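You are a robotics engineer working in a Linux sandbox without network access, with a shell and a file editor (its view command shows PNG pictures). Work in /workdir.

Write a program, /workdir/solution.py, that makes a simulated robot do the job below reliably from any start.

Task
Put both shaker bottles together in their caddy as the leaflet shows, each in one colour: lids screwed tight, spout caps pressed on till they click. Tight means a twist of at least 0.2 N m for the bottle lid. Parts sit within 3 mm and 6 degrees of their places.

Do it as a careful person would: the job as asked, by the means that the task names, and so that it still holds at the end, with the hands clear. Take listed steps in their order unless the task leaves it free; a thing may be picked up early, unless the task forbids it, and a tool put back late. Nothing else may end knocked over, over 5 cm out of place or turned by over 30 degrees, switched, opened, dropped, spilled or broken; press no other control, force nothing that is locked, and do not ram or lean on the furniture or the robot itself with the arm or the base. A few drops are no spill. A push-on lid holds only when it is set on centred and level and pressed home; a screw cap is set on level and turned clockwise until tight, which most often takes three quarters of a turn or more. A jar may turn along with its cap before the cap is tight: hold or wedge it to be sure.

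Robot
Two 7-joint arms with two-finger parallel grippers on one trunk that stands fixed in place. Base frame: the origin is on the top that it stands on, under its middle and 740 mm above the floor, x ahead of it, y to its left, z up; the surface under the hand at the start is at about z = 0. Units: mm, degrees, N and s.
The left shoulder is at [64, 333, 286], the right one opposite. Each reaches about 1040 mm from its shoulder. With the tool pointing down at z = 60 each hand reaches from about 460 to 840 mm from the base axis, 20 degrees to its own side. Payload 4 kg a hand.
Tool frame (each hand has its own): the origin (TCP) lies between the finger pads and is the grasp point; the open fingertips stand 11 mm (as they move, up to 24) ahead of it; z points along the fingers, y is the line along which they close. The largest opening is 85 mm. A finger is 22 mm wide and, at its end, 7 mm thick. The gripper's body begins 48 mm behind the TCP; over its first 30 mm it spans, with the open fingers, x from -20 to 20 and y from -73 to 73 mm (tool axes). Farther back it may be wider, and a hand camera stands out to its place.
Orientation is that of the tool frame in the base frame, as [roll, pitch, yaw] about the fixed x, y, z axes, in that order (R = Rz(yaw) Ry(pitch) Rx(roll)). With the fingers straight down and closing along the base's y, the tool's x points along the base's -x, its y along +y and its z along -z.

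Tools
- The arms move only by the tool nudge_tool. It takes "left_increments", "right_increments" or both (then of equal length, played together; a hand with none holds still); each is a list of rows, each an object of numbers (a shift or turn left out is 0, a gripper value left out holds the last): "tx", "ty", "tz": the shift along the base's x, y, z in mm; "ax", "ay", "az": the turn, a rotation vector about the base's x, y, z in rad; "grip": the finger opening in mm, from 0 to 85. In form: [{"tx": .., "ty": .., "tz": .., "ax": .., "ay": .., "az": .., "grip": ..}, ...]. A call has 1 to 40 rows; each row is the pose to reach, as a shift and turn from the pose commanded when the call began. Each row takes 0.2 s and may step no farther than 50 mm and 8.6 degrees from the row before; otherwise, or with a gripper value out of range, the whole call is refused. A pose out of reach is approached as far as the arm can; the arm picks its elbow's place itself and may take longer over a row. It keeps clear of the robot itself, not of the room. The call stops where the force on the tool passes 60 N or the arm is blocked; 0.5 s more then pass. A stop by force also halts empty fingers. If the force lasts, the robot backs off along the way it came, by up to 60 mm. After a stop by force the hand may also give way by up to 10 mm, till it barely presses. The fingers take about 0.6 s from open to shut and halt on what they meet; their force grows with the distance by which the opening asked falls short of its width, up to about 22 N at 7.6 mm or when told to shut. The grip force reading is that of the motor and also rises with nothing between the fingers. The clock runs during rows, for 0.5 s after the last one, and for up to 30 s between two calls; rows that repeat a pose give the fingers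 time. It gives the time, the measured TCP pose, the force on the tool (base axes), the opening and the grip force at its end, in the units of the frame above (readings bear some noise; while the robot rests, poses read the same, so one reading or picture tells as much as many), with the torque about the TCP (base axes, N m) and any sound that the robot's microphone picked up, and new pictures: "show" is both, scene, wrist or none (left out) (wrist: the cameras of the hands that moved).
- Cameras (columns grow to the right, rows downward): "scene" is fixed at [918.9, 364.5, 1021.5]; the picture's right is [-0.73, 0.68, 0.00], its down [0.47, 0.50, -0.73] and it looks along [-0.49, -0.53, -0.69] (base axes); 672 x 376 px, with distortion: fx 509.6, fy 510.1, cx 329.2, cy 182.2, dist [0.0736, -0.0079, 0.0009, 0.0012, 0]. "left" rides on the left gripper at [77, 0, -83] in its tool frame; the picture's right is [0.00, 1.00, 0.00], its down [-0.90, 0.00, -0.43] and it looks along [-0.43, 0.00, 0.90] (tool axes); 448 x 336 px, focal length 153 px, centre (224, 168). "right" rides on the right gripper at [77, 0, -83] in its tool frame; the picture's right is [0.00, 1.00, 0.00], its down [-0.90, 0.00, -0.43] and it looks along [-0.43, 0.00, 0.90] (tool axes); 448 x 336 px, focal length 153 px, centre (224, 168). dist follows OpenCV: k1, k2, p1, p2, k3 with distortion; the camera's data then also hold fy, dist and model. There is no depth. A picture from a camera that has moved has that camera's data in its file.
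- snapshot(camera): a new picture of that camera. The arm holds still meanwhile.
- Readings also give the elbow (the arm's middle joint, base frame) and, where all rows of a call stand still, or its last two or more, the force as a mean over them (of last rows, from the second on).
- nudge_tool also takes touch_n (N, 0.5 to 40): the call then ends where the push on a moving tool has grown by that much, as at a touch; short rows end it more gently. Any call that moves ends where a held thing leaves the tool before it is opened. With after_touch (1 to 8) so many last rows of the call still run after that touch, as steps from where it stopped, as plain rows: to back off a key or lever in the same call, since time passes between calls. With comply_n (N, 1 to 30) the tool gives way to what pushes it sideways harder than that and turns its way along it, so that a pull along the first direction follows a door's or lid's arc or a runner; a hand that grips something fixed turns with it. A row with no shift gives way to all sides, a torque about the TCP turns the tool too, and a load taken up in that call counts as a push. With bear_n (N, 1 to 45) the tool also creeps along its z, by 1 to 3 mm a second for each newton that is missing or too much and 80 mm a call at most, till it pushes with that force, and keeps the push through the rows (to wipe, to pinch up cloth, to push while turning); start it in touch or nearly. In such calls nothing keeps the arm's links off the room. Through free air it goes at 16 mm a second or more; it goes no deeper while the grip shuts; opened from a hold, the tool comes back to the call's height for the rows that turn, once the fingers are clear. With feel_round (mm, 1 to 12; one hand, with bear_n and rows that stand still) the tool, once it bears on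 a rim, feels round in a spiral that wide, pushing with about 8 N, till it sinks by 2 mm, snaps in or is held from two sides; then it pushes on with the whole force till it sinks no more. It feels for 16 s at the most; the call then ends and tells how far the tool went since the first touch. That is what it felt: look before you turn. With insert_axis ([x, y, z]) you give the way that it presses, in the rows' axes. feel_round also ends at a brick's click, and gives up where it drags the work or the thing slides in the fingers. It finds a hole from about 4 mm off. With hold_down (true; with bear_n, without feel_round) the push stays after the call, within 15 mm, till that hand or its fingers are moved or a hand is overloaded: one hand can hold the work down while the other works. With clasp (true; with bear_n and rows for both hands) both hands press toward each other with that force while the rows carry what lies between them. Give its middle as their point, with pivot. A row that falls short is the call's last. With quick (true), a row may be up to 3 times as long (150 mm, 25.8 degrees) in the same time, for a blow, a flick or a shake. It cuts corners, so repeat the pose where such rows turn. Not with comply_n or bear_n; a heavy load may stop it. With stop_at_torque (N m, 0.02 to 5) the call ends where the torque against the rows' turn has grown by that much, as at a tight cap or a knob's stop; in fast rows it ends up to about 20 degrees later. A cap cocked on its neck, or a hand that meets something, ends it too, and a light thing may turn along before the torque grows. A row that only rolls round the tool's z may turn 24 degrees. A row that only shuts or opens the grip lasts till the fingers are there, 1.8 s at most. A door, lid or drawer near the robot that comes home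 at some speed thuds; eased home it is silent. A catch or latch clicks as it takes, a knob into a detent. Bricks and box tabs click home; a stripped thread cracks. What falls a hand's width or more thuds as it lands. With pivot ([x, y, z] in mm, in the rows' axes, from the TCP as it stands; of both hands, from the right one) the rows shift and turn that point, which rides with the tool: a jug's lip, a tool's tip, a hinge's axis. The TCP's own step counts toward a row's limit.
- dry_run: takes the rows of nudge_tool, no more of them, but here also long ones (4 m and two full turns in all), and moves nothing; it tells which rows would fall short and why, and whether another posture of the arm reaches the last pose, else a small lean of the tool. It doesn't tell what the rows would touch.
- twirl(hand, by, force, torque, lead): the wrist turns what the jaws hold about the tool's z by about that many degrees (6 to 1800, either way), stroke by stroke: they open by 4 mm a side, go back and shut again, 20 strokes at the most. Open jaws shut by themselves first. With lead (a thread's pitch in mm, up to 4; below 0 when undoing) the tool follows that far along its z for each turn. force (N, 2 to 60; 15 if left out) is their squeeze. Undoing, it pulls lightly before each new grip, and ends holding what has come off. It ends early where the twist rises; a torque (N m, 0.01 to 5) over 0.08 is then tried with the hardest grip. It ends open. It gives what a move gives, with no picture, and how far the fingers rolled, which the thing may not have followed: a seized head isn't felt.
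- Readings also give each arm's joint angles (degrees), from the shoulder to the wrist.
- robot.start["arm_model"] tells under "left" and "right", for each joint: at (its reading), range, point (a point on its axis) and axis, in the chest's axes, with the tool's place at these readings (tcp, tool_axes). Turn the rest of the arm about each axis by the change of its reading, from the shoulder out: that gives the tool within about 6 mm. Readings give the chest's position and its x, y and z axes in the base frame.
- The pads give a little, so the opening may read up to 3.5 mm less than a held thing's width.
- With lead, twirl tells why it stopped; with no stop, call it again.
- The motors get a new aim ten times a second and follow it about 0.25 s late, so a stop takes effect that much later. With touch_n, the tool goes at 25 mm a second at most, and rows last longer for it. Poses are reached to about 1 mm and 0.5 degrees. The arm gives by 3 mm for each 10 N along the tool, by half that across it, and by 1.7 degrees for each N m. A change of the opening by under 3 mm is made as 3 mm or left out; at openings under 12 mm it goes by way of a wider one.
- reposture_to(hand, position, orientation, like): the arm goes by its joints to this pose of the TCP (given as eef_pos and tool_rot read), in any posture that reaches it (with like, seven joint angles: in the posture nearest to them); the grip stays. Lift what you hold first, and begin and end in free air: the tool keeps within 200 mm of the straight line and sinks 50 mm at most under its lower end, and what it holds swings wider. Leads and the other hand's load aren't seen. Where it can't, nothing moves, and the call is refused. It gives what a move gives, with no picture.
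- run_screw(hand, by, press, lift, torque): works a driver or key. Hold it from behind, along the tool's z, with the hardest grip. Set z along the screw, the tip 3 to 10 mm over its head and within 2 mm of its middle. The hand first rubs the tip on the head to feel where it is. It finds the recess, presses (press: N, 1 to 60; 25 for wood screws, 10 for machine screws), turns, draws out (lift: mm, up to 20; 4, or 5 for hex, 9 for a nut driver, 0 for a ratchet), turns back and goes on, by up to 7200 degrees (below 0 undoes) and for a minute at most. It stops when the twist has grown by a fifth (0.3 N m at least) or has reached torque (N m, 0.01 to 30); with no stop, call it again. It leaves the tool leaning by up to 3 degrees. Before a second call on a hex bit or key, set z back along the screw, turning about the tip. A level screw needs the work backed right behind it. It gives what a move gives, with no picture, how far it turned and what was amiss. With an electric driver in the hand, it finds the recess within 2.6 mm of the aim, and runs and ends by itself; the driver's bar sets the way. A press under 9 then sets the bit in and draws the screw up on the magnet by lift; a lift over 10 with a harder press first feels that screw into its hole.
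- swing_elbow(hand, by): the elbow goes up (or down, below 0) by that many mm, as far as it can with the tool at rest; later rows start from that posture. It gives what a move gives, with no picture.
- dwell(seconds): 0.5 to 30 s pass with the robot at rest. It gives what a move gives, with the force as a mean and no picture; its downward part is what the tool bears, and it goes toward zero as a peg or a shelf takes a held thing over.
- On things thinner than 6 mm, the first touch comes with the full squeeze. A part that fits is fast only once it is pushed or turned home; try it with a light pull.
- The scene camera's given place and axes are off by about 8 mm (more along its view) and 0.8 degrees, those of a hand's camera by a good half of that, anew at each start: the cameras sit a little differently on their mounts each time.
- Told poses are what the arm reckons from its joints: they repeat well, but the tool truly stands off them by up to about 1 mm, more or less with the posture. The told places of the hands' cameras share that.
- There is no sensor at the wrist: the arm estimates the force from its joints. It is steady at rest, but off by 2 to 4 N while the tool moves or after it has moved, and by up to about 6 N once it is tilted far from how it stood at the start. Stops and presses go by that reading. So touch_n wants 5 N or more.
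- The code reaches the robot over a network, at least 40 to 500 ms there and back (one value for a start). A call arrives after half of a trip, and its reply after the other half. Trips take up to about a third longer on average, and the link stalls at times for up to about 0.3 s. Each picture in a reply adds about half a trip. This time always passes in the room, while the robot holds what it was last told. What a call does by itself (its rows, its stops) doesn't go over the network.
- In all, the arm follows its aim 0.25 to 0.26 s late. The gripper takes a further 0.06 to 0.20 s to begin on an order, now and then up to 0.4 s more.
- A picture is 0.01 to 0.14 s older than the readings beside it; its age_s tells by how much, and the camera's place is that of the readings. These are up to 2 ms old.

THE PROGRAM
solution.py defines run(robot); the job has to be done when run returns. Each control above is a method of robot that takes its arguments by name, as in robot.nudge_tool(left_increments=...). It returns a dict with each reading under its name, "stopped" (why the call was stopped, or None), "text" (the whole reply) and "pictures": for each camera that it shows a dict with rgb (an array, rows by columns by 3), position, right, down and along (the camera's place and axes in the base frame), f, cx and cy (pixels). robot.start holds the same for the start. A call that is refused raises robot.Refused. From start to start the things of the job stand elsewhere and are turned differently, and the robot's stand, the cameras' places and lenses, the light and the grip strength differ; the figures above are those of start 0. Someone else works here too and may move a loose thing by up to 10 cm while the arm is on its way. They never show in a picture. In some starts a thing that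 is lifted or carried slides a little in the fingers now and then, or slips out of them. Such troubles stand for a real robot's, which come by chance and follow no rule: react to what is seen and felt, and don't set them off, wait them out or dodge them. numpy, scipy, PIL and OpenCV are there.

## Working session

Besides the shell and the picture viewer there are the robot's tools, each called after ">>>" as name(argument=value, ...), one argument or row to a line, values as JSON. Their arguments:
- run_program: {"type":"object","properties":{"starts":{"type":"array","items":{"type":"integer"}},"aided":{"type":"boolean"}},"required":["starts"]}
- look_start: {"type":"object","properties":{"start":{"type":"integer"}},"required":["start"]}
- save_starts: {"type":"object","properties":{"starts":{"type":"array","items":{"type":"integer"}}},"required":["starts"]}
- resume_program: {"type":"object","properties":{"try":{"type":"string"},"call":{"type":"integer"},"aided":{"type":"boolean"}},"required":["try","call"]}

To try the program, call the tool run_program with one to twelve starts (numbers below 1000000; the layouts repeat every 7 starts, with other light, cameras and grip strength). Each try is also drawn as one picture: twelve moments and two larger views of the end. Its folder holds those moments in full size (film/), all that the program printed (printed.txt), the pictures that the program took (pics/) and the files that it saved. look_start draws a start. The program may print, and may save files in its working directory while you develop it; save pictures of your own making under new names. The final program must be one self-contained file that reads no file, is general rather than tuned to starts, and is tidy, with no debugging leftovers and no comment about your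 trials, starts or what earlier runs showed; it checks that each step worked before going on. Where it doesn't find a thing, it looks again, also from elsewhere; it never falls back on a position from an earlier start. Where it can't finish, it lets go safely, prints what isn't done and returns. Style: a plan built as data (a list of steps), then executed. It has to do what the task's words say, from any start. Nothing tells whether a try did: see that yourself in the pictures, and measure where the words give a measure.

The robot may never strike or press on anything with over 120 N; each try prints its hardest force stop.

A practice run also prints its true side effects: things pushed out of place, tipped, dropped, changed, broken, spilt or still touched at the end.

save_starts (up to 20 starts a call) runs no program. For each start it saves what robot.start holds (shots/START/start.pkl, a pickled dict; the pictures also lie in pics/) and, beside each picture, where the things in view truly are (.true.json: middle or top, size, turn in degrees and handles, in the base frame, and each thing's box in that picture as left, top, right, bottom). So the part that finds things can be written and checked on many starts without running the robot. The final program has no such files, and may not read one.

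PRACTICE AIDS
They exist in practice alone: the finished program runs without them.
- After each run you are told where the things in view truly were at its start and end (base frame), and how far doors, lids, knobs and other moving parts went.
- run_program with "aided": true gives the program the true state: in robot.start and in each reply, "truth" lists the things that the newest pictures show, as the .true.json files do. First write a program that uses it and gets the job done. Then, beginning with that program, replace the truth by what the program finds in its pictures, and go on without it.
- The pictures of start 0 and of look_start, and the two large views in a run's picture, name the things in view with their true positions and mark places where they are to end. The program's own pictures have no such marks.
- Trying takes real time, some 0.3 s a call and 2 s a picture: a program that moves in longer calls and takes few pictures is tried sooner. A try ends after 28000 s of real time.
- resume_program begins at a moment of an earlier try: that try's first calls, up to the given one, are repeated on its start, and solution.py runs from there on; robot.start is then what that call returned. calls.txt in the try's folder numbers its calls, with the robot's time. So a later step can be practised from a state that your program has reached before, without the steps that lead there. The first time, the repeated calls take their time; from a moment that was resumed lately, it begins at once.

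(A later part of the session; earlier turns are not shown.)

```bash
cd /workdir; cat src/a_base.py src/b_world.py
```

```text
"""Put two shaker bottles together in their caddy. Lengths in mm, angles in degrees."""
from contextlib import suppress
from copy import copy
from dataclasses import dataclass, replace
from functools import lru_cache, partial
from itertools import product

import cv2
import numpy as np
from scipy.spatial import ConvexHull
from scipy.spatial.distance import cdist
from scipy.spatial.transform import Rotation

UP = np.array([0.0, 0.0, 1.0])
SIDES = ("left", "right")


class Trouble(Exception):
    """A step did not work out; it may be tried again."""


# ---------------------------------------------------------------- geometry

def wrap(angle):
    return (angle + 180) % 360 - 180


def unit(vector):
    return vector / max(np.linalg.norm(vector), 1e-9)


def heading(angle):
    return np.array([np.cos(np.radians(angle)), np.sin(np.radians(angle)), 0.0])


def bearing(vector):
    return np.degrees(np.arctan2(vector[1], vector[0]))


def turn(axis, angle):
    return cv2.Rodrigues(np.radians(angle) * np.asarray(axis, float))[0]


def rotvec(matrix):
    return Rotation.from_matrix(matrix).as_rotvec()


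def frame_of(axis):
    """Axes whose third one is the given direction."""
    first = unit(np.cross([0, 1, 0] if abs(axis[1]) < 0.9 else [1, 0, 0], axis))
    return np.c_[first, np.cross(axis, first), axis]


def attitude(yaw, tilt=0.0):
    """Tool axes with level jaws: the camera lies toward yaw, and the wrist leans that way by tilt."""
    return turn(UP, yaw) @ turn([0, 1, 0], tilt) @ np.diag([1.0, -1.0, -1.0])


def yaw_and_tilt(axes):
    yaw = bearing(axes[:, 1]) + 90
    return yaw, np.degrees(np.arctan2(-axes[:, 2] @ heading(yaw), -axes[2, 2]))


def reach_of_tips(opening):
    """How far the fingertips stand ahead of the TCP."""
    return 24 - 13 * (opening / 85) ** 2.4


@lru_cache(maxsize=None)
def hand_spheres(opening):
    """The hand as rows of (x, y, z, radius) in tool axes."""
    tip, half = reach_of_tips(opening), opening / 2
    finger = [(x, half + 4, tip - back, 4) for x in (-7, 0, 7) for back in (4, 13, 22, 31)]
    for x in (-9, 9):
        finger += [(x, half + 10, tip - 44, 10), (x, half + 22, tip - 48, 10),
                   (x, half / 2 + 40, tip / 2 - 61, 11), (x, 57, -75, 12), (x, half / 2 + 9, tip / 2 - 58, 10)]
    finger += [(0, 22, -68, 20), (-42, 12, -94, 17), (-42, 12, -106, 17), (52, 30, -154, 22)]
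    middle = [(0, 0, -68, 20), (83, 0, -95, 22), (55, 0, -105, 15), (52, 0, -154, 22), (0, 0, -270, 48)]
    middle += [(0, 0, z, 42) for z in range(-120, -250, -30)]
    return np.array(finger + [(x, -y, z, r) for x, y, z, r in finger] + middle, float)


def gap(spheres, others):
    """The least distance between two sets of spheres."""
    return (cdist(spheres[:, :3], others[:, :3]) - spheres[:, 3:] - others[:, 3]).min()


class Arm:
    """Kinematics of one arm: a ball shoulder, an elbow and a ball wrist."""

    def __init__(self, start, side):
        model, chest = start["arm_model"][side], np.array(start["chest axes"], float)
        self.side, self.sign = side, 1 if side == "right" else -1
        self.zero, self.limits = np.array(model["at"]), np.array(model["range"])
        self.points = np.array(model["point"]) @ chest + start["chest position"]
        self.axes = np.array([unit(axis) for axis in np.array(model["axis"]) @ chest])
        self.tcp = np.array(model["tcp"]) @ chest + start["chest position"]
        self.tool = (np.array(model["tool_axes"]) @ chest).T
        self.shoulder = np.r_[self.points[0, :2], self.points[1, 2]]
        chain = np.vstack([self.points[1::2], self.tcp])
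        self.upper, self.fore, self.hand = np.linalg.norm(np.diff(chain, axis=0), axis=1)

    def forward(self, joints):
        """The posture that these joint angles give."""
        axes, shift, places = np.eye(3), np.zeros(3), []
        for point, axis, angle in zip(self.points, self.axes, joints - self.zero):
            places.append(axes @ point + shift)
            axes = axes @ turn(axis, angle)
            shift = places[-1] - axes @ point
        along, upper = unit(places[5] - self.shoulder), places[3] - self.shoulder
        swivel = np.degrees(np.arctan2(upper @ np.cross(UP, along), upper @ (UP - along[2] * along)))
        return Posture(self, axes @ self.tcp + shift, axes @ self.tool, np.array(joints), places[3], swivel)

    def inverse(self, place, axes, swivel=0.0, flip=False):
        """The posture for a tool pose, with the elbow swivelled from its highest place."""
        rough = self.forward(self.ideal(place, axes, swivel, flip))
        joints = self.ideal(2 * place - rough.place, axes, swivel, flip) if rough.slack() > -15 else rough.joints
        return Posture(self, np.array(place, float), axes, joints, rough.elbow, swivel)

    def ideal(self, place, axes, swivel, flip):
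        """Joint angles of an arm without the small offsets between its links."""
        line = place - self.hand * axes[:, 2] - self.shoulder
        span, along = np.linalg.norm(line), unit(line)
        bend = np.degrees(np.arccos(np.clip(
            (span ** 2 - self.upper ** 2 - self.fore ** 2) / (2 * self.upper * self.fore), -1, 1)))
        aside = turn(along, -swivel) @ unit(UP - along[2] * along)
        run = np.clip((span ** 2 + self.upper ** 2 - self.fore ** 2) / (2 * span * self.upper), -1, 1)
        upper, hinge = run * along + np.sqrt(1 - run ** 2) * aside, np.cross(aside, along)
        frame = np.c_[np.cross(hinge, upper), hinge, upper]
        wrist = (frame @ turn([0, 1, 0], bend)).T @ axes * [-1, -1, 1]
        joints = np.r_[self.euler(frame), bend, self.euler(wrist)]
        if abs(joints[2]) > 90:
            joints[:3] = wrap(joints[0] + 180), -joints[1], wrap(joints[2] + 180)
        if flip:
            joints[4:] = wrap(joints[4] + 180), -joints[5], wrap(joints[6] + 180)
        joints[::2] *= self.sign * np.array([1, -1, -1, -1])
        return joints

    @staticmethod
    def euler(m):
        return np.degrees([np.arctan2(m[1, 2], m[0, 2]), np.arccos(np.clip(m[2, 2], -1, 1)),
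                           np.arctan2(m[2, 1], -m[2, 0])])

    def column(self):
        return np.array([[*self.shoulder[:2], height, 50] for height in range(25, 300, 50)])

    def outward(self, place):
        return bearing(place - self.shoulder)


@dataclass
class Posture:
    arm: Arm
    place: np.ndarray
    axes: np.ndarray
    joints: np.ndarray
    elbow: np.ndarray
    swivel: float

    def shifted(self, shift):
        return self.arm.inverse(self.place + shift, self.axes, self.swivel, self.joints[5] < 0)

    def slack(self):
        """Degrees left to the nearest joint limit, or to a stretched elbow or wrist."""
        low, high = self.arm.limits.T
        return min((self.joints - low).min(), (high - self.joints).min(),
                   self.joints[3] - 20, abs(self.joints[5]) - 15)

    def hand(self, opening):
        spheres = hand_spheres(round(opening)).copy()
        spheres[:, :3] = spheres[:, :3] @ self.axes.T + self.place
        return spheres

    def links(self):
        wrist = self.place - self.arm.hand * self.axes[:, 2]
        line = np.vstack([np.linspace(wrist, self.elbow, 7), np.linspace(self.elbow, self.arm.shoulder, 9)[1:]])
        return np.c_[line, [54] + [48] * 5 + [70] * 9]


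def apart(first, second):
    """The least distance between two arms, each given as the spheres of its hand and of its links."""
    return min(gap(np.vstack(first), second[0]), gap(first[0], second[1]), gap(first[1], second[1]) - 30)


def block(middle, top, radius=0.0, half=(0.0, 0.0), yaw=0.0):
    """An upright box with rounded corners that stands on the table."""
    return np.r_[middle[:2], heading(yaw)[:2], half, radius, top]


def clearance(spheres, blocks):
    """The least distance from spheres to the blocks."""
    x, y, cos, sin, length, width, radius, top = blocks.T
    dx, dy = spheres[:, :1] - x, spheres[:, 1:2] - y
    a, b = abs(dx * cos + dy * sin) - length, abs(dy * cos - dx * sin) - width
    side = np.hypot(a.clip(0), b.clip(0)) + np.maximum(a, b).clip(None, 0) - radius
    over = spheres[:, 2:3] - top
    return (np.hypot(side.clip(0), over.clip(0)) + np.maximum(side, over).clip(None, 0) - spheres[:, 3:]).min()


# ---------------------------------------------------------------- the things

CADDY_HALF, CADDY_TOP, WELL_FLOOR = (95.0, 45.0), 34.0, 10.0
TRAY_FLOOR, TRAY_RIM = 4.0, 15.0
BOTTLE_RADIUS = {"yellow": 25.5, "teal": 29.0}
BOTTLE_HEIGHT = {"yellow": 96.0, "teal": 116.0}
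WELL_OFFSET = {"yellow": 50.0, "teal": -50.0}
ENTRY_DEPTH = {"bottle": CADDY_TOP - WELL_FLOOR, "ball": 3.0, "grid": 14.0, "lid": 6.0, "cap": 8.0}
BOTTLE_FLOOR, LID_TRAVEL = 5.0, 6.0
TRAY_HALVES = {"bottle tray": (95.0, 120.0), "lid tray": (95.0, 135.0)}
RING = np.array([heading(angle) for angle in np.arange(0, 360, 7.5)])


def profile(kind, colour):
    """A part as convex sections, each a list of (radius, height above the foot)."""
    r, h = BOTTLE_RADIUS[colour], BOTTLE_HEIGHT[colour]
    return {
        "bottle": [[(r - 2, 0), (r - 0.3, 3), (r - 0.3, h - 15), (r - 3, h - 13)], [(r - 3, h - 13), (r - 2.7, h)]],
        "ball": [[(14 * np.sin(a), 14 - 14 * np.cos(a)) for a in np.linspace(0, np.pi, 17)]],
        "grid": [[(r - 6, 0), (r - 6, 4.7)], [(5.5, 4), (5.5, 25)]],
        "lid": [[(r + 1, 0), (r + 1, 17), (11, 22)], [(11.5, 22), (11.5, 35)]],
        "cap": [[(15, 0), (15, 14), (13, 16)]],
    }[kind]


def rings(kind, colour):
    """The round edges that show from above within its outline, each as (radius, height above the foot)."""
    r, h = BOTTLE_RADIUS[colour], BOTTLE_HEIGHT[colour]
    return {"bottle": [(r - 8, h - ENTRY_DEPTH["grid"])], "grid": [(r - 10, 4.0), (5.5, 25.0)], "lid": [(8.2, 35.0)]}.get(kind, [])


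def lathe(section):
    return np.vstack([radius * RING + height * UP for radius, height in section])


def slab(half, top, corner=0.0):
    """The corners of a box that stands on the table, rounded as seen from above."""
    rim = np.sign(RING + 1e-6)[:, :2] * (np.array(half) - corner) + corner * RING[:, :2]
    return np.vstack([np.c_[rim, np.full(len(rim), height)] for height in (4, top)])


class Thing:
    """A rigid thing: convex pieces and flat hollows in its own axes, and where it stands."""
    colour, tone, hollows, height, buried = None, "grey", (), 0.0, -1.0
    fitted = disturbed = plain = False

    def __init__(self, name):
        self.name, self.foot, self.frame = name, None, np.eye(3)

    def __str__(self):
        return self.name

    def placed(self, points):
        return points @ self.frame.T + self.foot

    @property
    def axis(self):
        return self.frame[:, 2]

    @property
    def yaw(self):
        return bearing(self.frame[:, 0])

    @property
    def top(self):
        return self.foot + self.height * self.axis

    @property
    def middle(self):
        return self.foot + self.height / 2 * self.axis


class Part(Thing):
    def __init__(self, kind, colour):
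        super().__init__(f"ball for the {colour} bottle" if kind == "ball" else f"{colour} {kind}")
        self.kind, self.colour, self.tone = kind, colour, colour
        self.sections = [np.array(section, float) for section in profile(kind, colour)]
        self.pieces = [lathe(section) for section in self.sections]
        self.hollows = [lathe([ring]) for ring in rings(kind, colour)]
        self.radius, self.height = np.vstack(self.sections).max(axis=0)

    @property
    def width(self):
        """Its width between the fingers; an upright grid is taken by its knob."""
        return 2 * (self.sections[-1][0, 0] if self.kind == "grid" and self.upright else self.radius)

    @property
    def upright(self):
        return self.axis[2] > 0.97

    @property
    def plain(self):
        """Whether its colour does not set it off from what lies behind it."""
        return self.kind == "ball" or self.fitted and self.kind in ("grid", "cap")

    @property
    def buried(self):
        """The height below which its outline is hidden in its seat."""
        return {"bottle": ENTRY_DEPTH["bottle"] + 2, "grid": 7}.get(self.kind, -1) if self.fitted else -1

    def rests(self):
        """The ways it can lie on a level floor, as (tilt, height of its middle)."""
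        half = np.vstack(self.sections) - [0, self.height / 2]
        hull = ConvexHull(np.vstack([half, half * [-1, 1]]))
        return [(np.degrees(np.arctan2(abs(out), -up)), -offset) for ends, (out, up, offset) in zip(hull.simplices, hull.equations)
                if out > -0.01 and np.linalg.norm(np.subtract(*hull.points[ends])) > 12]

    def blocks(self):
        if self.upright:
            return [block(self.foot, self.foot[2] + top, radius)
                    for radius, top in (section.max(axis=0) for section in self.sections)]
        lean = np.linalg.norm(self.axis[:2])
        top = max(self.foot[2], self.top[2]) + self.radius * lean
        if lean < 0.7:
            return [block(self.middle, top, self.radius)]
        return [block(self.middle, top, 0, (self.height / 2, self.radius), bearing(self.axis))]


class Caddy(Thing):
    kind, tone, half, height = "caddy", "dark", CADDY_HALF, CADDY_TOP
    pieces = [slab(CADDY_HALF, CADDY_TOP)]
    hollows = [lathe([(radius + 1, CADDY_TOP)]) + WELL_OFFSET[colour] * heading(0) for colour, radius in BOTTLE_RADIUS.items()]

    def well(self, colour):
        return self.placed(np.array([WELL_OFFSET[colour], 0, WELL_FLOOR]))

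    def blocks(self):
        return [block(self.foot, self.height, 0, self.half, self.yaw)]


class Tray(Thing):
    kind, height = "tray", TRAY_RIM

    def __init__(self, name, half):
        super().__init__(name)
        self.half, self.pieces = np.array(half), [slab(half, TRAY_RIM, 18)]

    def holds(self, place, margin=0.0):
        return self.foot is not None and (abs((place - self.foot) @ self.frame)[:2] < self.half - margin).all()

    def blocks(self):
        (length, width), (along, across, _) = self.half - 3, self.frame.T
        return [block(self.foot + sign * offset, TRAY_RIM, 3, half, self.yaw) for sign in (-1, 1)
                for offset, half in ((length * along, (0, width)), (width * across, (length, 0)))]


class Fingertips(Thing):
    """The ends of the wide-open fingers, in tool axes."""
    kind, buried = "fingertips", 1.0
    pieces = [np.array([(x * width, side * y, z) for x in (-1, 1) for y in (42.6, 49.9)
                        for width, z in ((10.3, 0), (10.3, 8.5), (8.5, 10.7))]) for side in (-1, 1)]

    def __init__(self, posture):
        super().__init__(self.kind)
        self.foot, self.frame = posture.place, posture.axes


def rectangle(middle, half, yaw):
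    return np.array([middle[:2] + (a * half[0] * heading(yaw) + b * half[1] * heading(yaw + 90))[:2]
                     for a, b in ((1, 1), (-1, 1), (-1, -1), (1, -1))])


class World:
    """What is known of the table top, and how near the arms come to it."""

    def __init__(self, arms):
        self.parts = {(kind, colour): Part(kind, colour)
                      for kind in ("bottle", "ball", "grid", "lid", "cap") for colour in BOTTLE_RADIUS}
        self.caddy, self.trays = Caddy("caddy"), [Tray(*item) for item in TRAY_HALVES.items()]
        self.columns = {side: block(arm.shoulder, arm.shoulder[2] + 45, 56) for side, arm in arms.items()}
        self.mast = [block((10, 0), 115, 65), block((-20, 0), 900, 35)]

    def things(self):
        """All things whose place is known."""
        return [thing for thing in (self.caddy, *self.trays, *self.parts.values()) if thing.foot is not None]

    def stack(self, colour):
        """The bottle of this colour with what has been fitted to it."""
        return [part for part in self.parts.values() if part.colour == colour and part.fitted]

    def support(self, part):
        """The thing that the part goes into or onto."""
        return self.caddy if part.kind == "bottle" else self.parts["lid" if part.kind == "cap" else "bottle", part.colour]

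    def seat(self, part):
        """Where the part's foot belongs when the hand lets it go."""
        if part.kind == "bottle":
            return self.caddy.well(part.colour)
        return self.support(part).top - ENTRY_DEPTH[part.kind] * UP

    def set_in(self, part):
        """Note that the part has been let go at its seat."""
        part.foot, part.frame, part.fitted, part.disturbed = self.seat(part), np.eye(3), True, False
        if part.kind == "ball":
            part.foot[2] = WELL_FLOOR + BOTTLE_FLOOR
        elif part.kind == "grid":
            self.support(part).hollows = [part.hollows[0] + (part.foot[2] - WELL_FLOOR) * UP]

    def floor(self, place):
        return TRAY_FLOOR if any(tray.holds(place) for tray in self.trays) else 0.0

    def free_spots(self, part):
        """Spots on the trays with room for the part, the roomiest first, and the spot where it last was."""
        others = np.array([item for thing in self.things() if thing is not part for item in thing.blocks()])
        spots = [tray.placed(np.array([x, y, TRAY_FLOOR])) for tray in self.trays
                 for x, y in product(*(np.linspace(42 - half, half - 42, 5) for half in tray.half))]
        rated = [(clearance(np.r_[spot, part.radius][None], others), spot) for spot in spots]
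        spots = [spot for free, spot in sorted(rated, key=lambda item: -item[0]) if free > 8]
        return spots + [np.r_[part.middle[:2], self.floor(part.middle)]]

    def room(self, without=()):
        """A function that gives the least distance from spheres to anything but these parts."""
        blocks = [*self.mast, *self.columns.values()]
        floors = [block((0, 0), 0, 0, (3000, 3000))]
        floors += [block(tray.foot, TRAY_FLOOR, 0, tray.half, tray.yaw) for tray in self.trays if tray.foot is not None]
        corners = [rectangle(thing.middle, getattr(thing, "half", (70, 70)), thing.yaw) for thing in self.things()]
        blocks += [item for thing in self.things() if thing not in without for item in thing.blocks()]
        blocks, floors = np.array(blocks), np.array(floors)
        edges = ConvexHull(np.vstack(corners)).equations if corners else np.array([[0, 0, 1e3]])

        def distance(spheres):
            # Beyond the work area other things may stand, such as the leaflet: keep above a slope there.
            beyond = (spheres[:, :2] @ edges[:, :2].T + edges[:, 2]).max(axis=1)
            slope = np.maximum(spheres[:, 2] - 270, (spheres[:, 2] - 2 * (beyond - 60)) / np.sqrt(5))
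            floor = clearance(spheres, floors) + 3
            return min(clearance(spheres, blocks), floor, (slope - spheres[:, 3]).min())
        return distance
```

```bash
cd /workdir; cat src/c_sight.py; cat src/dev.py
```

```text
# ---------------------------------------------------------------- fitting outlines to pictures

def sample(image, pixels):
    pixels = np.asarray(pixels, np.float32)
    grid = pixels.reshape(len(pixels), -1, 2)
    values = cv2.remap(image, grid, None, cv2.INTER_LINEAR, borderMode=cv2.BORDER_REPLICATE)
    return values.reshape(pixels.shape[:-1] + image.shape[2:])


def ramp(values, low, high):
    return np.clip((values - low) / (high - low), 0, 1)


class View:
    """A picture of a hand's camera; error is that camera's offset, turn and zoom from what is told of it."""

    def __init__(self, picture, error, posture, spheres):
        self.picture, self.error, self.posture = picture, error, posture
        self.axes = np.c_[picture["right"], picture["down"], picture["along"]]
        self.centre, self.focal = np.array([picture["cx"], picture["cy"]]) - 0.5, picture["f"]
        self.rgb = cv2.GaussianBlur(picture["rgb"].astype(np.float32), (0, 0), 0.6)
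        red, green, blue = np.log(self.rgb + 12).transpose(2, 0, 1)
        # Wood, shadows and the colour of the light all lie along one warm-to-cool line; the parts lie off it.
        off = green - blue - 1.6 * (red - green) - 0.25 * ramp(self.rgb[..., 0], 235, 255)
        vivid = (off - np.median(off) - 0.1).clip(0) / 0.22
        self.tones = {"yellow": vivid * ramp(red - green, -0.02, 0.06), "teal": vivid * ramp(red - blue, 0.5, 0.35),
                      "dark": -green, "grey": blue - red - green}
        self.robot_depth = np.full(red.shape, 1e4, np.float32)
        for *centre, radius in sorted(spheres, key=lambda sphere: -self.distance(sphere[:3])):
            if (centre - self.eye) @ self.axes[:, 2] > radius + 10:
                rim = centre + radius * RING[::4] @ frame_of(unit(centre - self.eye)).T
                self.fill(self.robot_depth, self.project(rim), self.distance(centre) - radius)

    @property
    def eye(self):
        return self.picture["position"] + self.axes @ self.error[:3]

    def distance(self, points):
        return np.linalg.norm(points - self.eye, axis=-1)

    def robot(self, distance):
        """The pixels in which the robot is nearer than this."""
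        return np.uint8(self.robot_depth < distance)

    def project(self, points, error=None):
        error = self.error if error is None else error
        local = ((points - self.picture["position"]) @ self.axes - error[:3]) @ turn(error[3:6], 1)
        return self.centre + self.focal * (1 + error[6] / 100) * local[..., :2] / local[..., 2:].clip(5)

    def on_level(self, pixel, height):
        """The point at this height that the pixel shows."""
        ray = self.axes @ turn(self.error[3:6], 1) @ np.r_[(pixel - self.centre) / self.focal, 1]
        return self.eye + ray * (height - self.eye[2]) / min(ray[2], -1e-3)

    @staticmethod
    def fill(mask, pixels, value=1):
        corners = cv2.convexHull((8 * pixels.clip(-2000, 2000)).astype(np.int32))
        cv2.fillConvexPoly(mask, corners, value, shift=3)

    def silhouette(self, things):
        mask = self.robot(0)
        for thing in things:
            for piece in thing.pieces:
                self.fill(mask, self.project(thing.placed(piece)))
        return mask

    def hue(self, thing, cover):
        """How well the thing's colour fills its outline without reaching beyond it, from 0 to 1."""
        own = self.silhouette([thing])
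        within, around = own > cover, cv2.dilate(own, np.ones((9, 9))) > cv2.dilate(own, np.ones((3, 3))) | cover
        if not (thing.colour and within.any() and around.any()):
            return 1.0
        if thing.kind == "ball":
            # The steel ball has no colour of its own, but a glint that outshines all round it.
            white, rim = self.rgb.min(axis=2) + 12, cv2.dilate(own, np.ones((3, 3))) > own
            return ramp(white[within].max() / np.percentile(white[rim], 90), 1.2, 1.7)
        if thing.plain:
            # A cap is evenly bright, whereas an open spout shows dark.
            return 1.0 if thing.kind == "grid" else ramp(np.divide(*np.percentile(self.rgb[within, 1], [10, 70])), 0.45, 0.7)
        tone = self.tones[thing.colour].clip(0, 1)
        return ramp(tone[within].mean() - tone[around].mean(), 0.2, 0.6)

    def inside(self, pixels, margin=3):
        return ((pixels > margin) & (pixels < np.array(self.robot_depth.shape[::-1]) - 1 - margin)).all(axis=-1)

    def outline(self, thing, cover):
        """The visible outline: points in the thing's axes, normals in the picture, which lie on hollows, and its share."""
        facing = not thing.colour or unit(self.eye - thing.top) @ thing.axis > 0.8
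        own, found, total = self.silhouette([thing]), [], 0
        for piece, hollow in [(piece, False) for piece in thing.pieces] + [(ring, True) for ring in thing.hollows if facing]:
            pixels = self.project(thing.placed(piece))
            loop = cv2.convexHull(pixels.astype(np.float32), returnPoints=False).ravel()
            sides = pixels[np.roll(loop, -1)] - pixels[loop]
            lengths = np.linalg.norm(sides, axis=1) + 1e-9
            run = np.r_[0, np.cumsum(lengths)]
            marks = np.linspace(0, run[-1], int(min(run[-1] / 1.5, 120)) + 1, endpoint=False)
            side = np.searchsorted(run, marks, "right") - 1
            share = ((marks - run[side]) / lengths[side])[:, None]
            points = (1 - share) * piece[loop[side]] + share * piece[np.roll(loop, -1)[side]]
            normals = sides[side, ::-1] * [1, -1] / lengths[side, None]
            beside = self.project(thing.placed(points)) + 2 * normals
            outer = (hollow | ~self.inside(beside) | (sample(own, beside) == 0)) & (points[:, 2] > thing.buried)
            free = outer & self.inside(beside) & (sample(cover, beside) == 0)
            found.append((points[free], normals[free], np.full(free.sum(), hollow)))
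            total += outer.sum()
        points, normals, hollow = map(np.concatenate, zip(*found))
        return points, normals, hollow, len(points) / max(total, 1)

    def edges(self, thing, cover, reach):
        """Look for the thing's outline within reach pixels of where it is thought to be."""
        points, normals, hollow, share = self.outline(thing, cover)
        if len(points) < 8:
            return Edges(self, thing, points[:0], normals[:0], normals[:0], 1, 0.0)
        pixels, steps = self.project(thing.placed(points)), np.arange(-2 * reach - 4, 2 * reach + 5) / 2
        across = pixels[:, None] + steps[:, None] * normals[:, None]
        colours = sample(self.rgb, across)
        change = np.linalg.norm(colours[:, 2:] - colours[:, :-2], axis=2)
        tone = sample(self.tones[thing.tone], across).clip(None, 1 if thing.kind == "bottle" else 4)
        strength = np.where(hollow[:, None] | thing.plain,
                            ramp(change / (colours[:, 1:-1].mean(axis=2) + 20), 0.04, 0.22),
                            ramp(tone[:, :-2] - tone[:, 2:], 0.03, 0.4 if thing.colour else 0.15))
        steps, rows = steps[1:-1], np.arange(len(points))
        shifts = np.mgrid[-reach:reach + 0.1:0.5, -reach:reach + 0.1:0.5].reshape(2, -1)
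        shifts = shifts[:, np.hypot(*shifts) <= reach]
        support = cv2.blur(strength, (3, 1))[rows[:, None], np.rint(2 * (normals @ shifts - steps[0])).astype(int)]
        expected = normals @ shifts[:, np.argmax(support.mean(axis=0) - 0.002 * np.hypot(*shifts))]
        likely = cv2.blur(strength, (3, 1)) * np.sqrt(change) * np.exp(-(steps - expected[:, None]) ** 2 / 4.5)
        peaks = (change[:, 1:-1] >= change[:, :-2]) & (change[:, 1:-1] > change[:, 2:])
        best = np.argmax(likely[:, 1:-1] * peaks, axis=1) + 1
        before, at, after = (change[rows, best + offset] for offset in (-1, 0, 1))
        found = steps[best] + 0.25 * (after - before) / np.maximum(2 * at - before - after, 1e-3)
        good = peaks[rows, best - 1] & (likely[rows, best] > 0.5)
        return Edges(self, thing, points[good], normals[good], (pixels + found[:, None] * normals)[good],
                     len(points), share)


@dataclass
class Edges:
    """Outline points of a thing, and where one picture shows them."""
    view: View
    thing: Thing
    points: np.ndarray
    normals: np.ndarray
    pixels: np.ndarray
    sought: int
    share: float

    def misses(self, pose=None, error=None):
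        foot, frame = pose or (self.thing.foot, self.thing.frame)
        return ((self.view.project(self.points @ frame.T + foot, error) - self.pixels) * self.normals).sum(axis=1)

    @property
    def quality(self):
        """The share of the outline that the picture shows where it should be."""
        return np.exp(-(self.misses() / 1.2) ** 2).sum() / self.sought


def moved(thing, change):
    """The thing's pose after a shift and a turn about its middle."""
    spin = turn(change[3:], 1)
    return thing.middle + change[:3] + spin @ (thing.foot - thing.middle), spin @ thing.frame


def solve(misses, size):
    """The change that best removes the misses; each unknown is likely within 1, and stray edges count for little."""
    start, change = misses(np.zeros(size)), np.zeros(size)
    slopes = np.array([100 * (misses(step) - start) for step in np.eye(size) / 100])
    for scale in (3, 2, 1, 0.7, 0.5, 0.5, 0.5):
        weighted = slopes / (1 + ((start + change @ slopes) / scale) ** 2)
        change = np.linalg.solve(weighted @ slopes.T + np.eye(size), -weighted @ start)
    return change


def fit(view, thing, cover, freedom, reach):
    """Move the thing onto its outline; freedom holds the likely changes of its pose, one a row."""
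    origin = copy(thing)
    for span in (reach, 2, 1):
        edges = view.edges(thing, cover, span)
        change = solve(lambda x: edges.misses(moved(origin, x @ freedom)), len(freedom))
        thing.foot, thing.frame = moved(origin, change @ freedom)
    return edges


import pickle, time, io, zlib, base64, traceback
np.set_printoptions(precision=1, suppress=True, linewidth=200)
_log = open('log.txt', 'w'); _shots = []; _t0 = time.time()
def note(*a): print('%6.1f' % _cell[0].state['t'] if _cell else '', '#%d' % _n[0], *a, file=_log, flush=True)
_cell = []; _n = [0]; _truth = [None]
_NAMES = {'bottle': 'shaker bottle', 'ball': 'mixing ball', 'grid': 'strainer grid', 'lid': 'bottle lid', 'cap': 'spout cap', 'caddy': 'bottle caddy'}
def _versus(thing):
    ts = [t for t in _truth[0] or [] if 'size' in t and t['name'] == _NAMES.get(thing.kind)]
    if not ts: return ''
    t = min(ts, key=lambda t: np.linalg.norm(t['centre'] - thing.middle))
    return '%s err %s tilt %s/%.1f' % (thing, (thing.middle - t['centre']).round(1), t['tilt'] if thing.kind != 'ball' else '', np.degrees(np.arccos(np.clip(thing.axis[2], -1, 1)))) + (' yaw %.1f' % wrap(thing.yaw - t['yaw']) if thing.kind == 'caddy' else '')
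class _Robot:
    def __init__(self, robot): self._r = robot
    def __getattr__(self, n): return getattr(self._r, n)
    def snapshot(self, camera):
        r = self._r.snapshot(camera=camera); cell = _cell[0]; _n[0] += 1; _truth[0] = r.get('truth')
        hands = {h.side: dict(place=h.place, axes=h.axes, opening=h.opening, joints=h.reading('joint angles'), load=h.load and (h.load[0].kind, h.load[0].colour, h.load[1], h.load[2])) for h in cell.hands}
        P = dict(r['pictures'][camera]); P['rgb'] = cv2.imencode('.png', P['rgb'])[1]
        world = {t.name: (t.foot.copy(), t.frame.copy(), t.fitted, t.disturbed) for t in cell.world.things()}
        _shots.append(dict(side=camera, tag=[f.name for f in traceback.extract_stack()[-5:-2]], picture=P, truth=r.get('truth'), hands=hands, t=cell.state['t'], call=_n[0], world=world, errors={k: v.copy() for k, v in cell.eyes.errors.items()}))
        if r.get('heard'): note('HEARD in snapshot', r.get('heard'))
        return r
def dump():
    pickle.dump(_shots, open('shots.pkl', 'wb')); note('real time', round(time.time()-_t0), 'cpu', round(time.process_time()))
_call = Cell.call
def _logged(self, name, **k):
    s = _call(self, name, **k); _n[0] += 1
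    side = k.get('hand') or ('left' if 'left_increments' in k else 'right'); L = self.state
    opts = {a: b for a, b in k.items() if a in ('touch_n', 'bear_n', 'stop_at_torque', 'feel_round')}
    extra = [l for l in L['text'].split('\n') if l and not l.startswith(('left_', 'right_', 'left joints', 'right joints', 'chest', 't:', 'stopped in'))]
    note('   .', name[:3], side[0], len(k.get(side+'_increments', [])), L[side+'_eef_pos'], np.round(yaw_and_tilt(Rotation.from_euler('xyz', L[side+'_tool_rot'], degrees=True).as_matrix())), 'F', L[side+'_contact_force'], 'w', L[side+'_gripper_width'], 'q', np.round(L[side+'_joint angles']).astype(int), opts or '', (s or '')[:110], str(extra)[:200] if extra else '')
    return s
Cell.call = _logged
_look, _height = Eyes.look, Eyes.height
def _looked(self, hand, thing):
    r = _look(self, hand, thing)
    note('LOOK', r, _versus(thing), '| HELD ' + _versus(hand.load[0]) if hand.load else '')
    return r
def _heighted(self, hand, part):
    r = _height(self, hand, part)
    ts = [t for t in _truth[0] or [] if t['name'] == 'bottle lid' and np.linalg.norm(t['centre'] - part.middle) < 30]
    if ts: note('TRUE lid', round(ts[0]['centre'][2] - part.height / 2, 2), 'yaw', ts[0]['yaw'], 'tilt', ts[0]['tilt'])
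    return r
_search = Eyes.search
def _searched(self, thing):
    r = _search(self, thing); note('SEARCH', r, _versus(thing), thing.foot, thing.axis.round(2).tolist(), thing.disturbed)
    return r
Eyes.look, Eyes.height, Eyes.search = _looked, _heighted, _searched

RESUME = None; SPOIL = {}; SKIP = ()
_ORDER = [(k, c) for k in ('bottle', 'ball', 'grid', 'lid', 'cap') for c in BOTTLE_RADIUS]
def checkpoint(cell, skill, parts):
    index = 1 + _ORDER.index((parts[0].kind, parts[0].colour)) if parts else 0 if skill is survey else 11
    note('STEP', index, skill.__name__, *parts)
    if cell.failures: return
    class P(pickle.Pickler):
        def persistent_id(self, o):
            if o is cell.robot: return 'robot'
            if o is cell.state: return 'state'
            if isinstance(o, type) and globals().get(o.__name__) is o and o.__module__ == __name__: return o.__name__
    f = io.BytesIO(); P(f).dump((cell, index, _n[0])); open('step%02d.bin' % index, 'wb').write(f.getvalue())
    if index in SPOIL: _spoil(cell, parts[0], *SPOIL.pop(index))
def _spoil(cell, part, t1, t2):
    global grasps, resting_tilts
    keep = grasps, resting_tilts
    grasps = lambda cell, part: [(w[0] + abs(t - t1), h, w[2], w[3]) for h in cell.hands for t in (t1, t1 * 0.7, t1 * 0.4, 0) for w in stances(h, partial(grasp_place, part, part.foot), t, openings_for(part), 110, [part])]
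    resting_tilts = lambda part, axis: [t2, t2 * 0.85, t2 * 0.7, t2 * 0.5]
    try:
        note('SPOIL', part); set_down(cell, fetch(cell, part)); note('SPOILT')
    finally: grasps, resting_tilts = keep
def begin(robot):
    if RESUME is None: return Cell(robot), 0
    class U(pickle.Unpickler):
        def persistent_load(self, n): return robot if n == 'robot' else robot.start if n == 'state' else globals()[n]
    cell, index, _n[0] = U(io.BytesIO(zlib.decompress(base64.b64decode(RESUME)))).load()
    return cell, index
def run(robot):
    cell, first = begin(_Robot(robot)); _cell[:] = [cell]
    try:
        for index, (name, skill, kind) in enumerate(PLAN):
            if index < (first + 1) // 2 or kind in SKIP: continue
            if 'finish' in SKIP and kind: skill = install
            if carry_out(cell, skill, kind):
                print('NOT DONE', name); note('NOT DONE'); break
        else: print('DONE')
    except Exception:
        note(traceback.format_exc()); print(traceback.format_exc())
    finally:
        dump()
```

```bash
cd /workdir; cat src/c_eyes.py
```

```text
# ---------------------------------------------------------------- finding things

MAP = np.moveaxis(np.mgrid[-350:750:3.0, -1100:1100:3.0, 0:1][..., 0], 0, -1)
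CAMERA_ERROR = np.array([2, 2, 3, 0.15, 0.15, 0.15, 0.1])
SEEN, PLAIN_SEEN = 0.33, {"ball": 0.2, "grid": 0.45, "cap": 0.2}


def enough(thing):
    """The least quality of a fit at which the thing counts as seen."""
    return PLAIN_SEEN[thing.kind] if thing.plain else SEEN


def peaks(scores, spacing, count):
    """The indices of the highest local peaks."""
    found = np.argwhere((scores >= cv2.dilate(scores, np.ones((spacing, spacing)))) & (scores > 0))
    return found[np.argsort(-scores[tuple(found.T)])[:count]]


def posed(thing, middle, frame):
    """A copy of the thing, posed with its middle here."""
    guess = copy(thing)
    guess.frame, guess.foot = frame, middle - thing.height / 2 * frame[:, 2]
    return guess


def holder_guesses(view, thing):
    """Where the rims of a tray or of the caddy match the edges on a map of the table."""
    level = MAP + thing.height * UP
    pixels = view.project(level)
    seen = view.inside(pixels) & (sample(view.robot_depth, pixels) > view.distance(level))
    slopes = np.gradient(cv2.GaussianBlur(sample(view.tones["dark"], pixels), (0, 0), 1.5))
    slopes = [slope * seen / (np.hypot(*slopes) + 0.03) for slope in slopes]
    yaws, scores = range(0, 180, 5), []
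    for yaw in yaws:
        shape = np.zeros((121, 121), np.float32)
        for index, piece in enumerate([*thing.pieces, *thing.hollows]):
            view.fill(shape, (piece @ turn(UP, yaw).T)[:, 1::-1] / 3 + 60, 3 if index else 1)
        rims = np.gradient(cv2.GaussianBlur(shape, (0, 0), 1))
        scores.append(sum(cv2.filter2D(slope, -1, rim) for slope, rim in zip(slopes, rims)))
    for spot in map(tuple, peaks(np.max(scores, axis=0), 15, 3)):
        yaw = yaws[np.argmax([score[spot] for score in scores])]
        for flip in (0, 180) if thing.hollows else (0,):
            yield posed(thing, MAP[spot] + thing.height / 2 * UP, turn(UP, yaw + flip))


def ball_guesses(view, ball, world, cover):
    """Where small bright spots without colour show."""
    white = view.rgb.min(axis=2)
    glints = np.max([cv2.GaussianBlur(white, (0, 0), size) - cv2.GaussianBlur(white, (0, 0), 3 * size)
                     for size in (1.5, 3)], axis=0)
    for pixel in peaks(glints * (cover == 0), 9, 25)[:, ::-1]:
        middle = view.on_level(pixel, world.floor(view.on_level(pixel, ball.radius)) + ball.radius)
        if view.distance(middle) < 600:
            yield posed(ball, middle, np.eye(3))


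def part_guesses(view, part, world, cover):
    """Poses in which the part fills a patch of its colour; one that was dropped may lie any way up."""
    def filling(patch, centre, tilt, height, yaw):
        level, aim = world.floor(view.on_level(centre, height)) + height, centre
        for _ in range(3):
            guess = posed(part, view.on_level(aim, level), turn(UP, yaw) @ turn([0, 1, 0], tilt))
            shown = np.uint8(view.silhouette([guess]) > cover)
            aim = aim + (centre - centroid(shown) if shown.any() else 0)
        return (shown & patch).sum() / (shown | patch).sum(), guess

    patches = cv2.morphologyEx(np.uint8(view.tones[part.colour] > 0.5), cv2.MORPH_CLOSE, np.ones((3, 3))) > cover
    for contour in cv2.findContours(np.uint8(patches), cv2.RETR_EXTERNAL, cv2.CHAIN_APPROX_SIMPLE)[0]:
        patch = np.uint8(cv2.drawContours(0 * cover, [contour], 0, 1, -1) > cover)
        for tilt, height in part.rests() if patch.sum() > 35 else ():
            if tilt == 0 or part.disturbed:
                fills = [filling(patch, centroid(patch), tilt, height, yaw) for yaw in range(0, 360, 15 if tilt % 180 else 360)]
                yield from (guess for share, guess in sorted(fills, key=lambda item: -item[0])[:4] if share > 0.55)


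def centroid(mask):
    moments = cv2.moments(mask, True)
    return np.array([moments["m10"], moments["m01"]]) / moments["m00"]


def freedom(thing, shift):
    """How a thing that rests on something may have moved, by about so many millimetres."""
    rows = np.diag([shift, shift, 0, 0, 0, shift / 2])
    if not thing.colour:
        return rows[[0, 1, 5]]
    if abs(thing.axis[2]) > 0.999 and not thing.disturbed or thing.kind == "ball":
        return rows[:2]
    return np.vstack([rows[:2], np.r_[UP, 0, 0, 0], np.c_[np.zeros((3, 3)), np.diag([1.5, 1.5, 8])]])


class Eyes:
    """Finds the things with the hands' cameras and keeps the world up to date."""

    def __init__(self, cell):
        self.cell, self.world = cell, cell.world
        self.errors = {side: np.zeros(7) for side in SIDES}

    def view(self, hand):
        picture = self.cell.robot.snapshot(camera=hand.side)["pictures"][hand.side]
        spheres = [np.vstack([item.posture.hand(item.opening), item.posture.links()[1:], item.arm.column()]) for item in self.cell.hands]
        return View(picture, self.errors[hand.side], hand.posture, np.vstack(spheres))

    def cover(self, view, thing):
        """The pixels in which the thing's outline can't be made out."""
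        def hides(part):
            if part.kind == "ball" or part.plain and part.kind == "grid" or part.name == thing.name:
                return False
            if thing.plain and thing.fitted and part.colour == thing.colour:
                return False
            return not thing.colour or part.colour == thing.colour or view.distance(part.middle) < view.distance(thing.middle)
        parts = [part for part in self.world.things() if part.colour and hides(part)]
        return view.robot(view.distance(thing.middle)) | view.silhouette(parts)

    def match(self, view, thing, shift, rows=None):
        """Fit the thing to the picture; returns how well it shows there, and how much of it can."""
        cover, reach = self.cover(view, thing), np.clip(1.5 * shift * view.focal / view.distance(thing.middle), 2, 16)
        edges = fit(view, thing, cover, freedom(thing, shift) if rows is None else rows, int(reach))
        return edges.quality * view.hue(thing, cover), edges.share

    def guesses(self, view, thing, sought):
        if not thing.colour:
            return holder_guesses(view, thing)
        known = [part for part in self.world.things() if part.colour and part not in sought]
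        cover = view.robot(view.eye[2]) | view.silhouette(known)
        return (ball_guesses if thing.kind == "ball" else part_guesses)(view, thing, self.world, cover)

    def likelihood(self, thing, guess):
        """Parts start out on the trays, and things stay near to where they were."""
        if thing.foot is not None:
            return 1 - 0.5 * ramp(np.linalg.norm((guess.foot - thing.foot)[:2]), 120, 400)
        return 1.0 if not thing.colour or self.world.floor(guess.middle) else 0.5

    def find(self, things, views):
        """Place those of the things that the pictures agree on; returns the others."""
        rated, missing = [], list(things)
        for thing, view in product(things, views):
            for guess in self.guesses(view, thing, things):
                quality, share = self.match(view, guess, 8)
                if quality > enough(thing) and share > 0.5:
                    others = [self.match(other, copy(guess), 8) for other in views if other is not view]
                    qualities, shares = np.array([(quality, share), *others]).T
                    score = qualities @ shares ** 2 / (shares @ shares + 0.2)
                    rated.append((score * self.likelihood(thing, guess), thing, guess))
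        for score, thing, guess in sorted(rated, key=lambda item: -item[0]):
            rivals = [other for other in self.world.things() if other not in missing and bool(other.colour) == bool(thing.colour)]
            spacing = min([np.linalg.norm(other.middle - guess.middle) for other in rivals], default=np.inf)
            if thing in missing and score > enough(thing) and spacing > (25 if thing.colour else 110):
                note("found", thing, round(score, 2), guess.foot, guess.axis)
                thing.foot, thing.frame = guess.foot, guess.frame
                missing.remove(thing)
        return missing

    def calibrate(self, side, views):
        """Find the camera's true place on the hand from its fingertips and from near views of the same things."""
        def poses(x):
            changes = x[7:].reshape(-1, 3) @ np.diag([10, 10, 0, 0, 0, 1])[[0, 1, 5]]
            return [moved(thing, change) for (thing, _), change in zip(groups, changes)]

        def misses(x):
            seen = [edges.misses(pose, x[:7] * CAMERA_ERROR) * (0.3 if thing.kind == "bottle" else 1)
                    for pose, (thing, found) in zip(poses(x), groups) for edges in found]
            return np.concatenate(seen + 3 * [edges.misses(None, x[:7] * CAMERA_ERROR) for edges in tips])

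        for reach in (10, 2, 1):
            tips = [fit(view, Fingertips(view.posture), view.robot(0), reach * np.eye(6)[:3], reach + 1) for view in views]
            tips = [replace(edges, thing=Fingertips(edges.view.posture)) for edges in tips if edges.quality > 0.6]
            groups = []
            for thing in self.world.things():
                near = [view for view in views if view.distance(thing.middle) < 400 and not thing.plain]
                found = [fit(view, copy(thing), self.cover(view, thing), freedom(thing, reach), reach) for view in near]
                if found := [edges for edges in found if edges.quality > 0.5 and edges.share > 0.5]:
                    groups.append((thing, found))
            if not (tips or groups):
                raise Trouble(f"the {side} camera shows nothing to go by")
            change = solve(misses, 7 + 3 * len(groups))
            self.errors[side][:] = change[:7] * CAMERA_ERROR
            for (thing, _), pose in zip(groups, poses(change)):
                thing.foot, thing.frame = pose
        note("calibrated", side, self.errors[side].round(2).tolist(), len(tips), len(groups), np.median(abs(misses(change))).round(2))

    def views_of(self, hand, spot, height, rolls):
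        """Pictures from above the spot, as far as the hand gets there."""
        for roll in rolls:
            yaw = hand.arm.outward(spot) + roll
            goal = hand.arm.inverse(np.r_[spot[:2], height] - 25 * heading(yaw), attitude(yaw))
            if goal.slack() > 3 and hand.room(85, self.cell.rest(self.cell.other(hand)))(goal) > 15:
                self.cell.use(hand).travel(goal)
                yield self.view(hand)

    def views_round(self, hand):
        """Pictures from high up, before and beside the arm."""
        for yaw in np.array([-65, 0, 65]) + self.cell.variation():
            self.cell.use(hand).travel(hand.arm.inverse(np.r_[hand.arm.shoulder[:2], 330] + 350 * heading(yaw), attitude(yaw)))
            yield self.view(hand)

    def survey(self):
        """Find all things, and calibrate both cameras on them."""
        world, views = self.world, []
        balls = [part for part in world.parts.values() if part.kind == "ball"]
        groups = [world.trays, [world.caddy], [part for part in world.parts.values() if part not in balls]]
        for hand in self.cell.hands:
            hand.rise(max(340 - hand.place[2], 1))
            hand.grip(85)
        for hand in self.cell.hands[::-1]:
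            if any(groups) or self.cell.failures:
                views += self.views_round(hand)
                groups = [self.find(group, views) for group in groups]
        for hand in self.cell.hands:
            spots = [thing.middle for thing in world.things() if not thing.colour]
            near = [view for spot in spots for view in self.views_of(hand, spot, 170, (-60, 60, 0))]
            self.calibrate(hand.side, near or [self.view(hand)])
            views += near
        if missing := [thing for group in (*groups, balls) for thing in self.find(group, views)]:
            raise Trouble("not found: " + ", ".join(map(str, missing)))

    def search(self, thing):
        """Look for a thing that is not where it was, first from nearby and then from all round."""
        hands = sorted((hand for hand in self.cell.hands if not hand.load), key=lambda hand: np.linalg.norm(hand.place - thing.middle))
        tours = [self.views_of(hand, thing.middle, 260, (-45, 45)) for hand in hands] + list(map(self.views_round, hands))
        thing.disturbed = bool(thing.colour)
        for views in map(list, tours):
            for view in views:
                self.review(view, [thing])
            if not self.find([thing], views):
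                floor = self.world.floor(thing.middle)
                if thing.colour and thing.axis[2] > 0.996 and abs(thing.foot[2] - floor) < 2.5:
                    thing.foot[2], thing.frame, thing.disturbed = floor, np.eye(3), False
                return True
        return False

    def review(self, view, apart_from):
        """Find anew the loose things that the picture should show well and does not."""
        moved_away = []
        for thing in self.world.things():
            loaded = thing is self.world.caddy and any(map(self.world.stack, BOTTLE_RADIUS))
            held = any(hand.load and hand.load[0] is thing for hand in self.cell.hands)
            if not (thing in apart_from or thing.fitted or loaded or held) and view.distance(thing.middle) < 330:
                guess = copy(thing)
                quality, share = self.match(view, guess, 5)
                if share > 0.8 and quality < enough(thing):
                    note("doubt", thing, round(quality, 2), round(share, 2))
                    moved_away.append(thing)
                elif share > 0.8 and np.linalg.norm(guess.foot - thing.foot) > 4:
                    thing.foot, thing.frame = guess.foot, guess.frame
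        self.find(moved_away, [view])

    def look(self, hand, thing):
        """Take a picture, and measure the thing and what the hand holds; tells whether the thing shows."""
        view = self.view(hand)
        if hand.load:
            self.measure_load(hand, view)
        guess = copy(thing)
        quality, share = self.match(view, guess, 4)
        note("look", thing, round(quality, 2), round(share, 2), guess.foot - thing.foot)
        self.review(view, [thing])
        if quality < enough(thing):
            return not thing.fitted and not self.find([thing], [view])
        if not thing.fitted:
            thing.foot, thing.frame = guess.foot, guess.frame
        elif not thing.plain:
            shift = guess.foot - thing.foot
            for part in self.world.stack(thing.colour):
                part.foot = part.foot + shift
        return True

    def measure_load(self, hand, view):
        """See how the held part lies in the fingers; it may have slid down or swung."""
        part, foot, axis = hand.load
        part.foot, part.frame = hand.place + hand.axes @ foot, frame_of(hand.axes @ axis)
        across, jaws = unit(np.cross(hand.axes[:, 1], UP)), hand.axes[:, 1]
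        fits = []
        for slide, swing in ((0.4, 0.3), (5, {"bottle": 3, "grid": 2}.get(part.kind, 0.7))):
            rows = np.array([np.r_[across, 0, 0, 0], np.r_[0.7 * jaws, 0, 0, 0], np.r_[slide * UP, 0, 0, 0], np.r_[0, 0, 0, swing * jaws]])
            for drop in (0, 8) if slide > 1 else (0,):
                guess = posed(part, part.middle - drop * UP, part.frame)
                fits.append((self.match(view, guess, slide + 2, rows)[0], guess))
        note("load", part, [(round(q, 2), (hand.axes.T @ (g.foot - part.foot)).round(1).tolist(), round(np.degrees(np.cross(part.axis, g.axis) @ jaws), 1)) for q, g in fits])
        quality, guess = max([(fits[0][0] + 0.15, fits[0][1]), *fits[1:]], key=lambda item: item[0])
        if quality > SEEN:
            part.foot, part.frame = guess.foot, guess.frame
            hand.load = part, hand.axes.T @ (part.foot - hand.place), hand.axes.T @ part.axis

    def height(self, hand, part):
        """The height of the part's foot as this hand's camera sees it from the side, or None."""
        guess = copy(part)
        quality, share = self.match(self.view(hand), guess, 4, np.diag([1.5, 1.5, 4, 0, 0, 0])[:3])
        note("height", round(quality, 2), round(share, 2), guess.foot.round(2).tolist())
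        return guess.foot[2] if quality > SEEN else None
```

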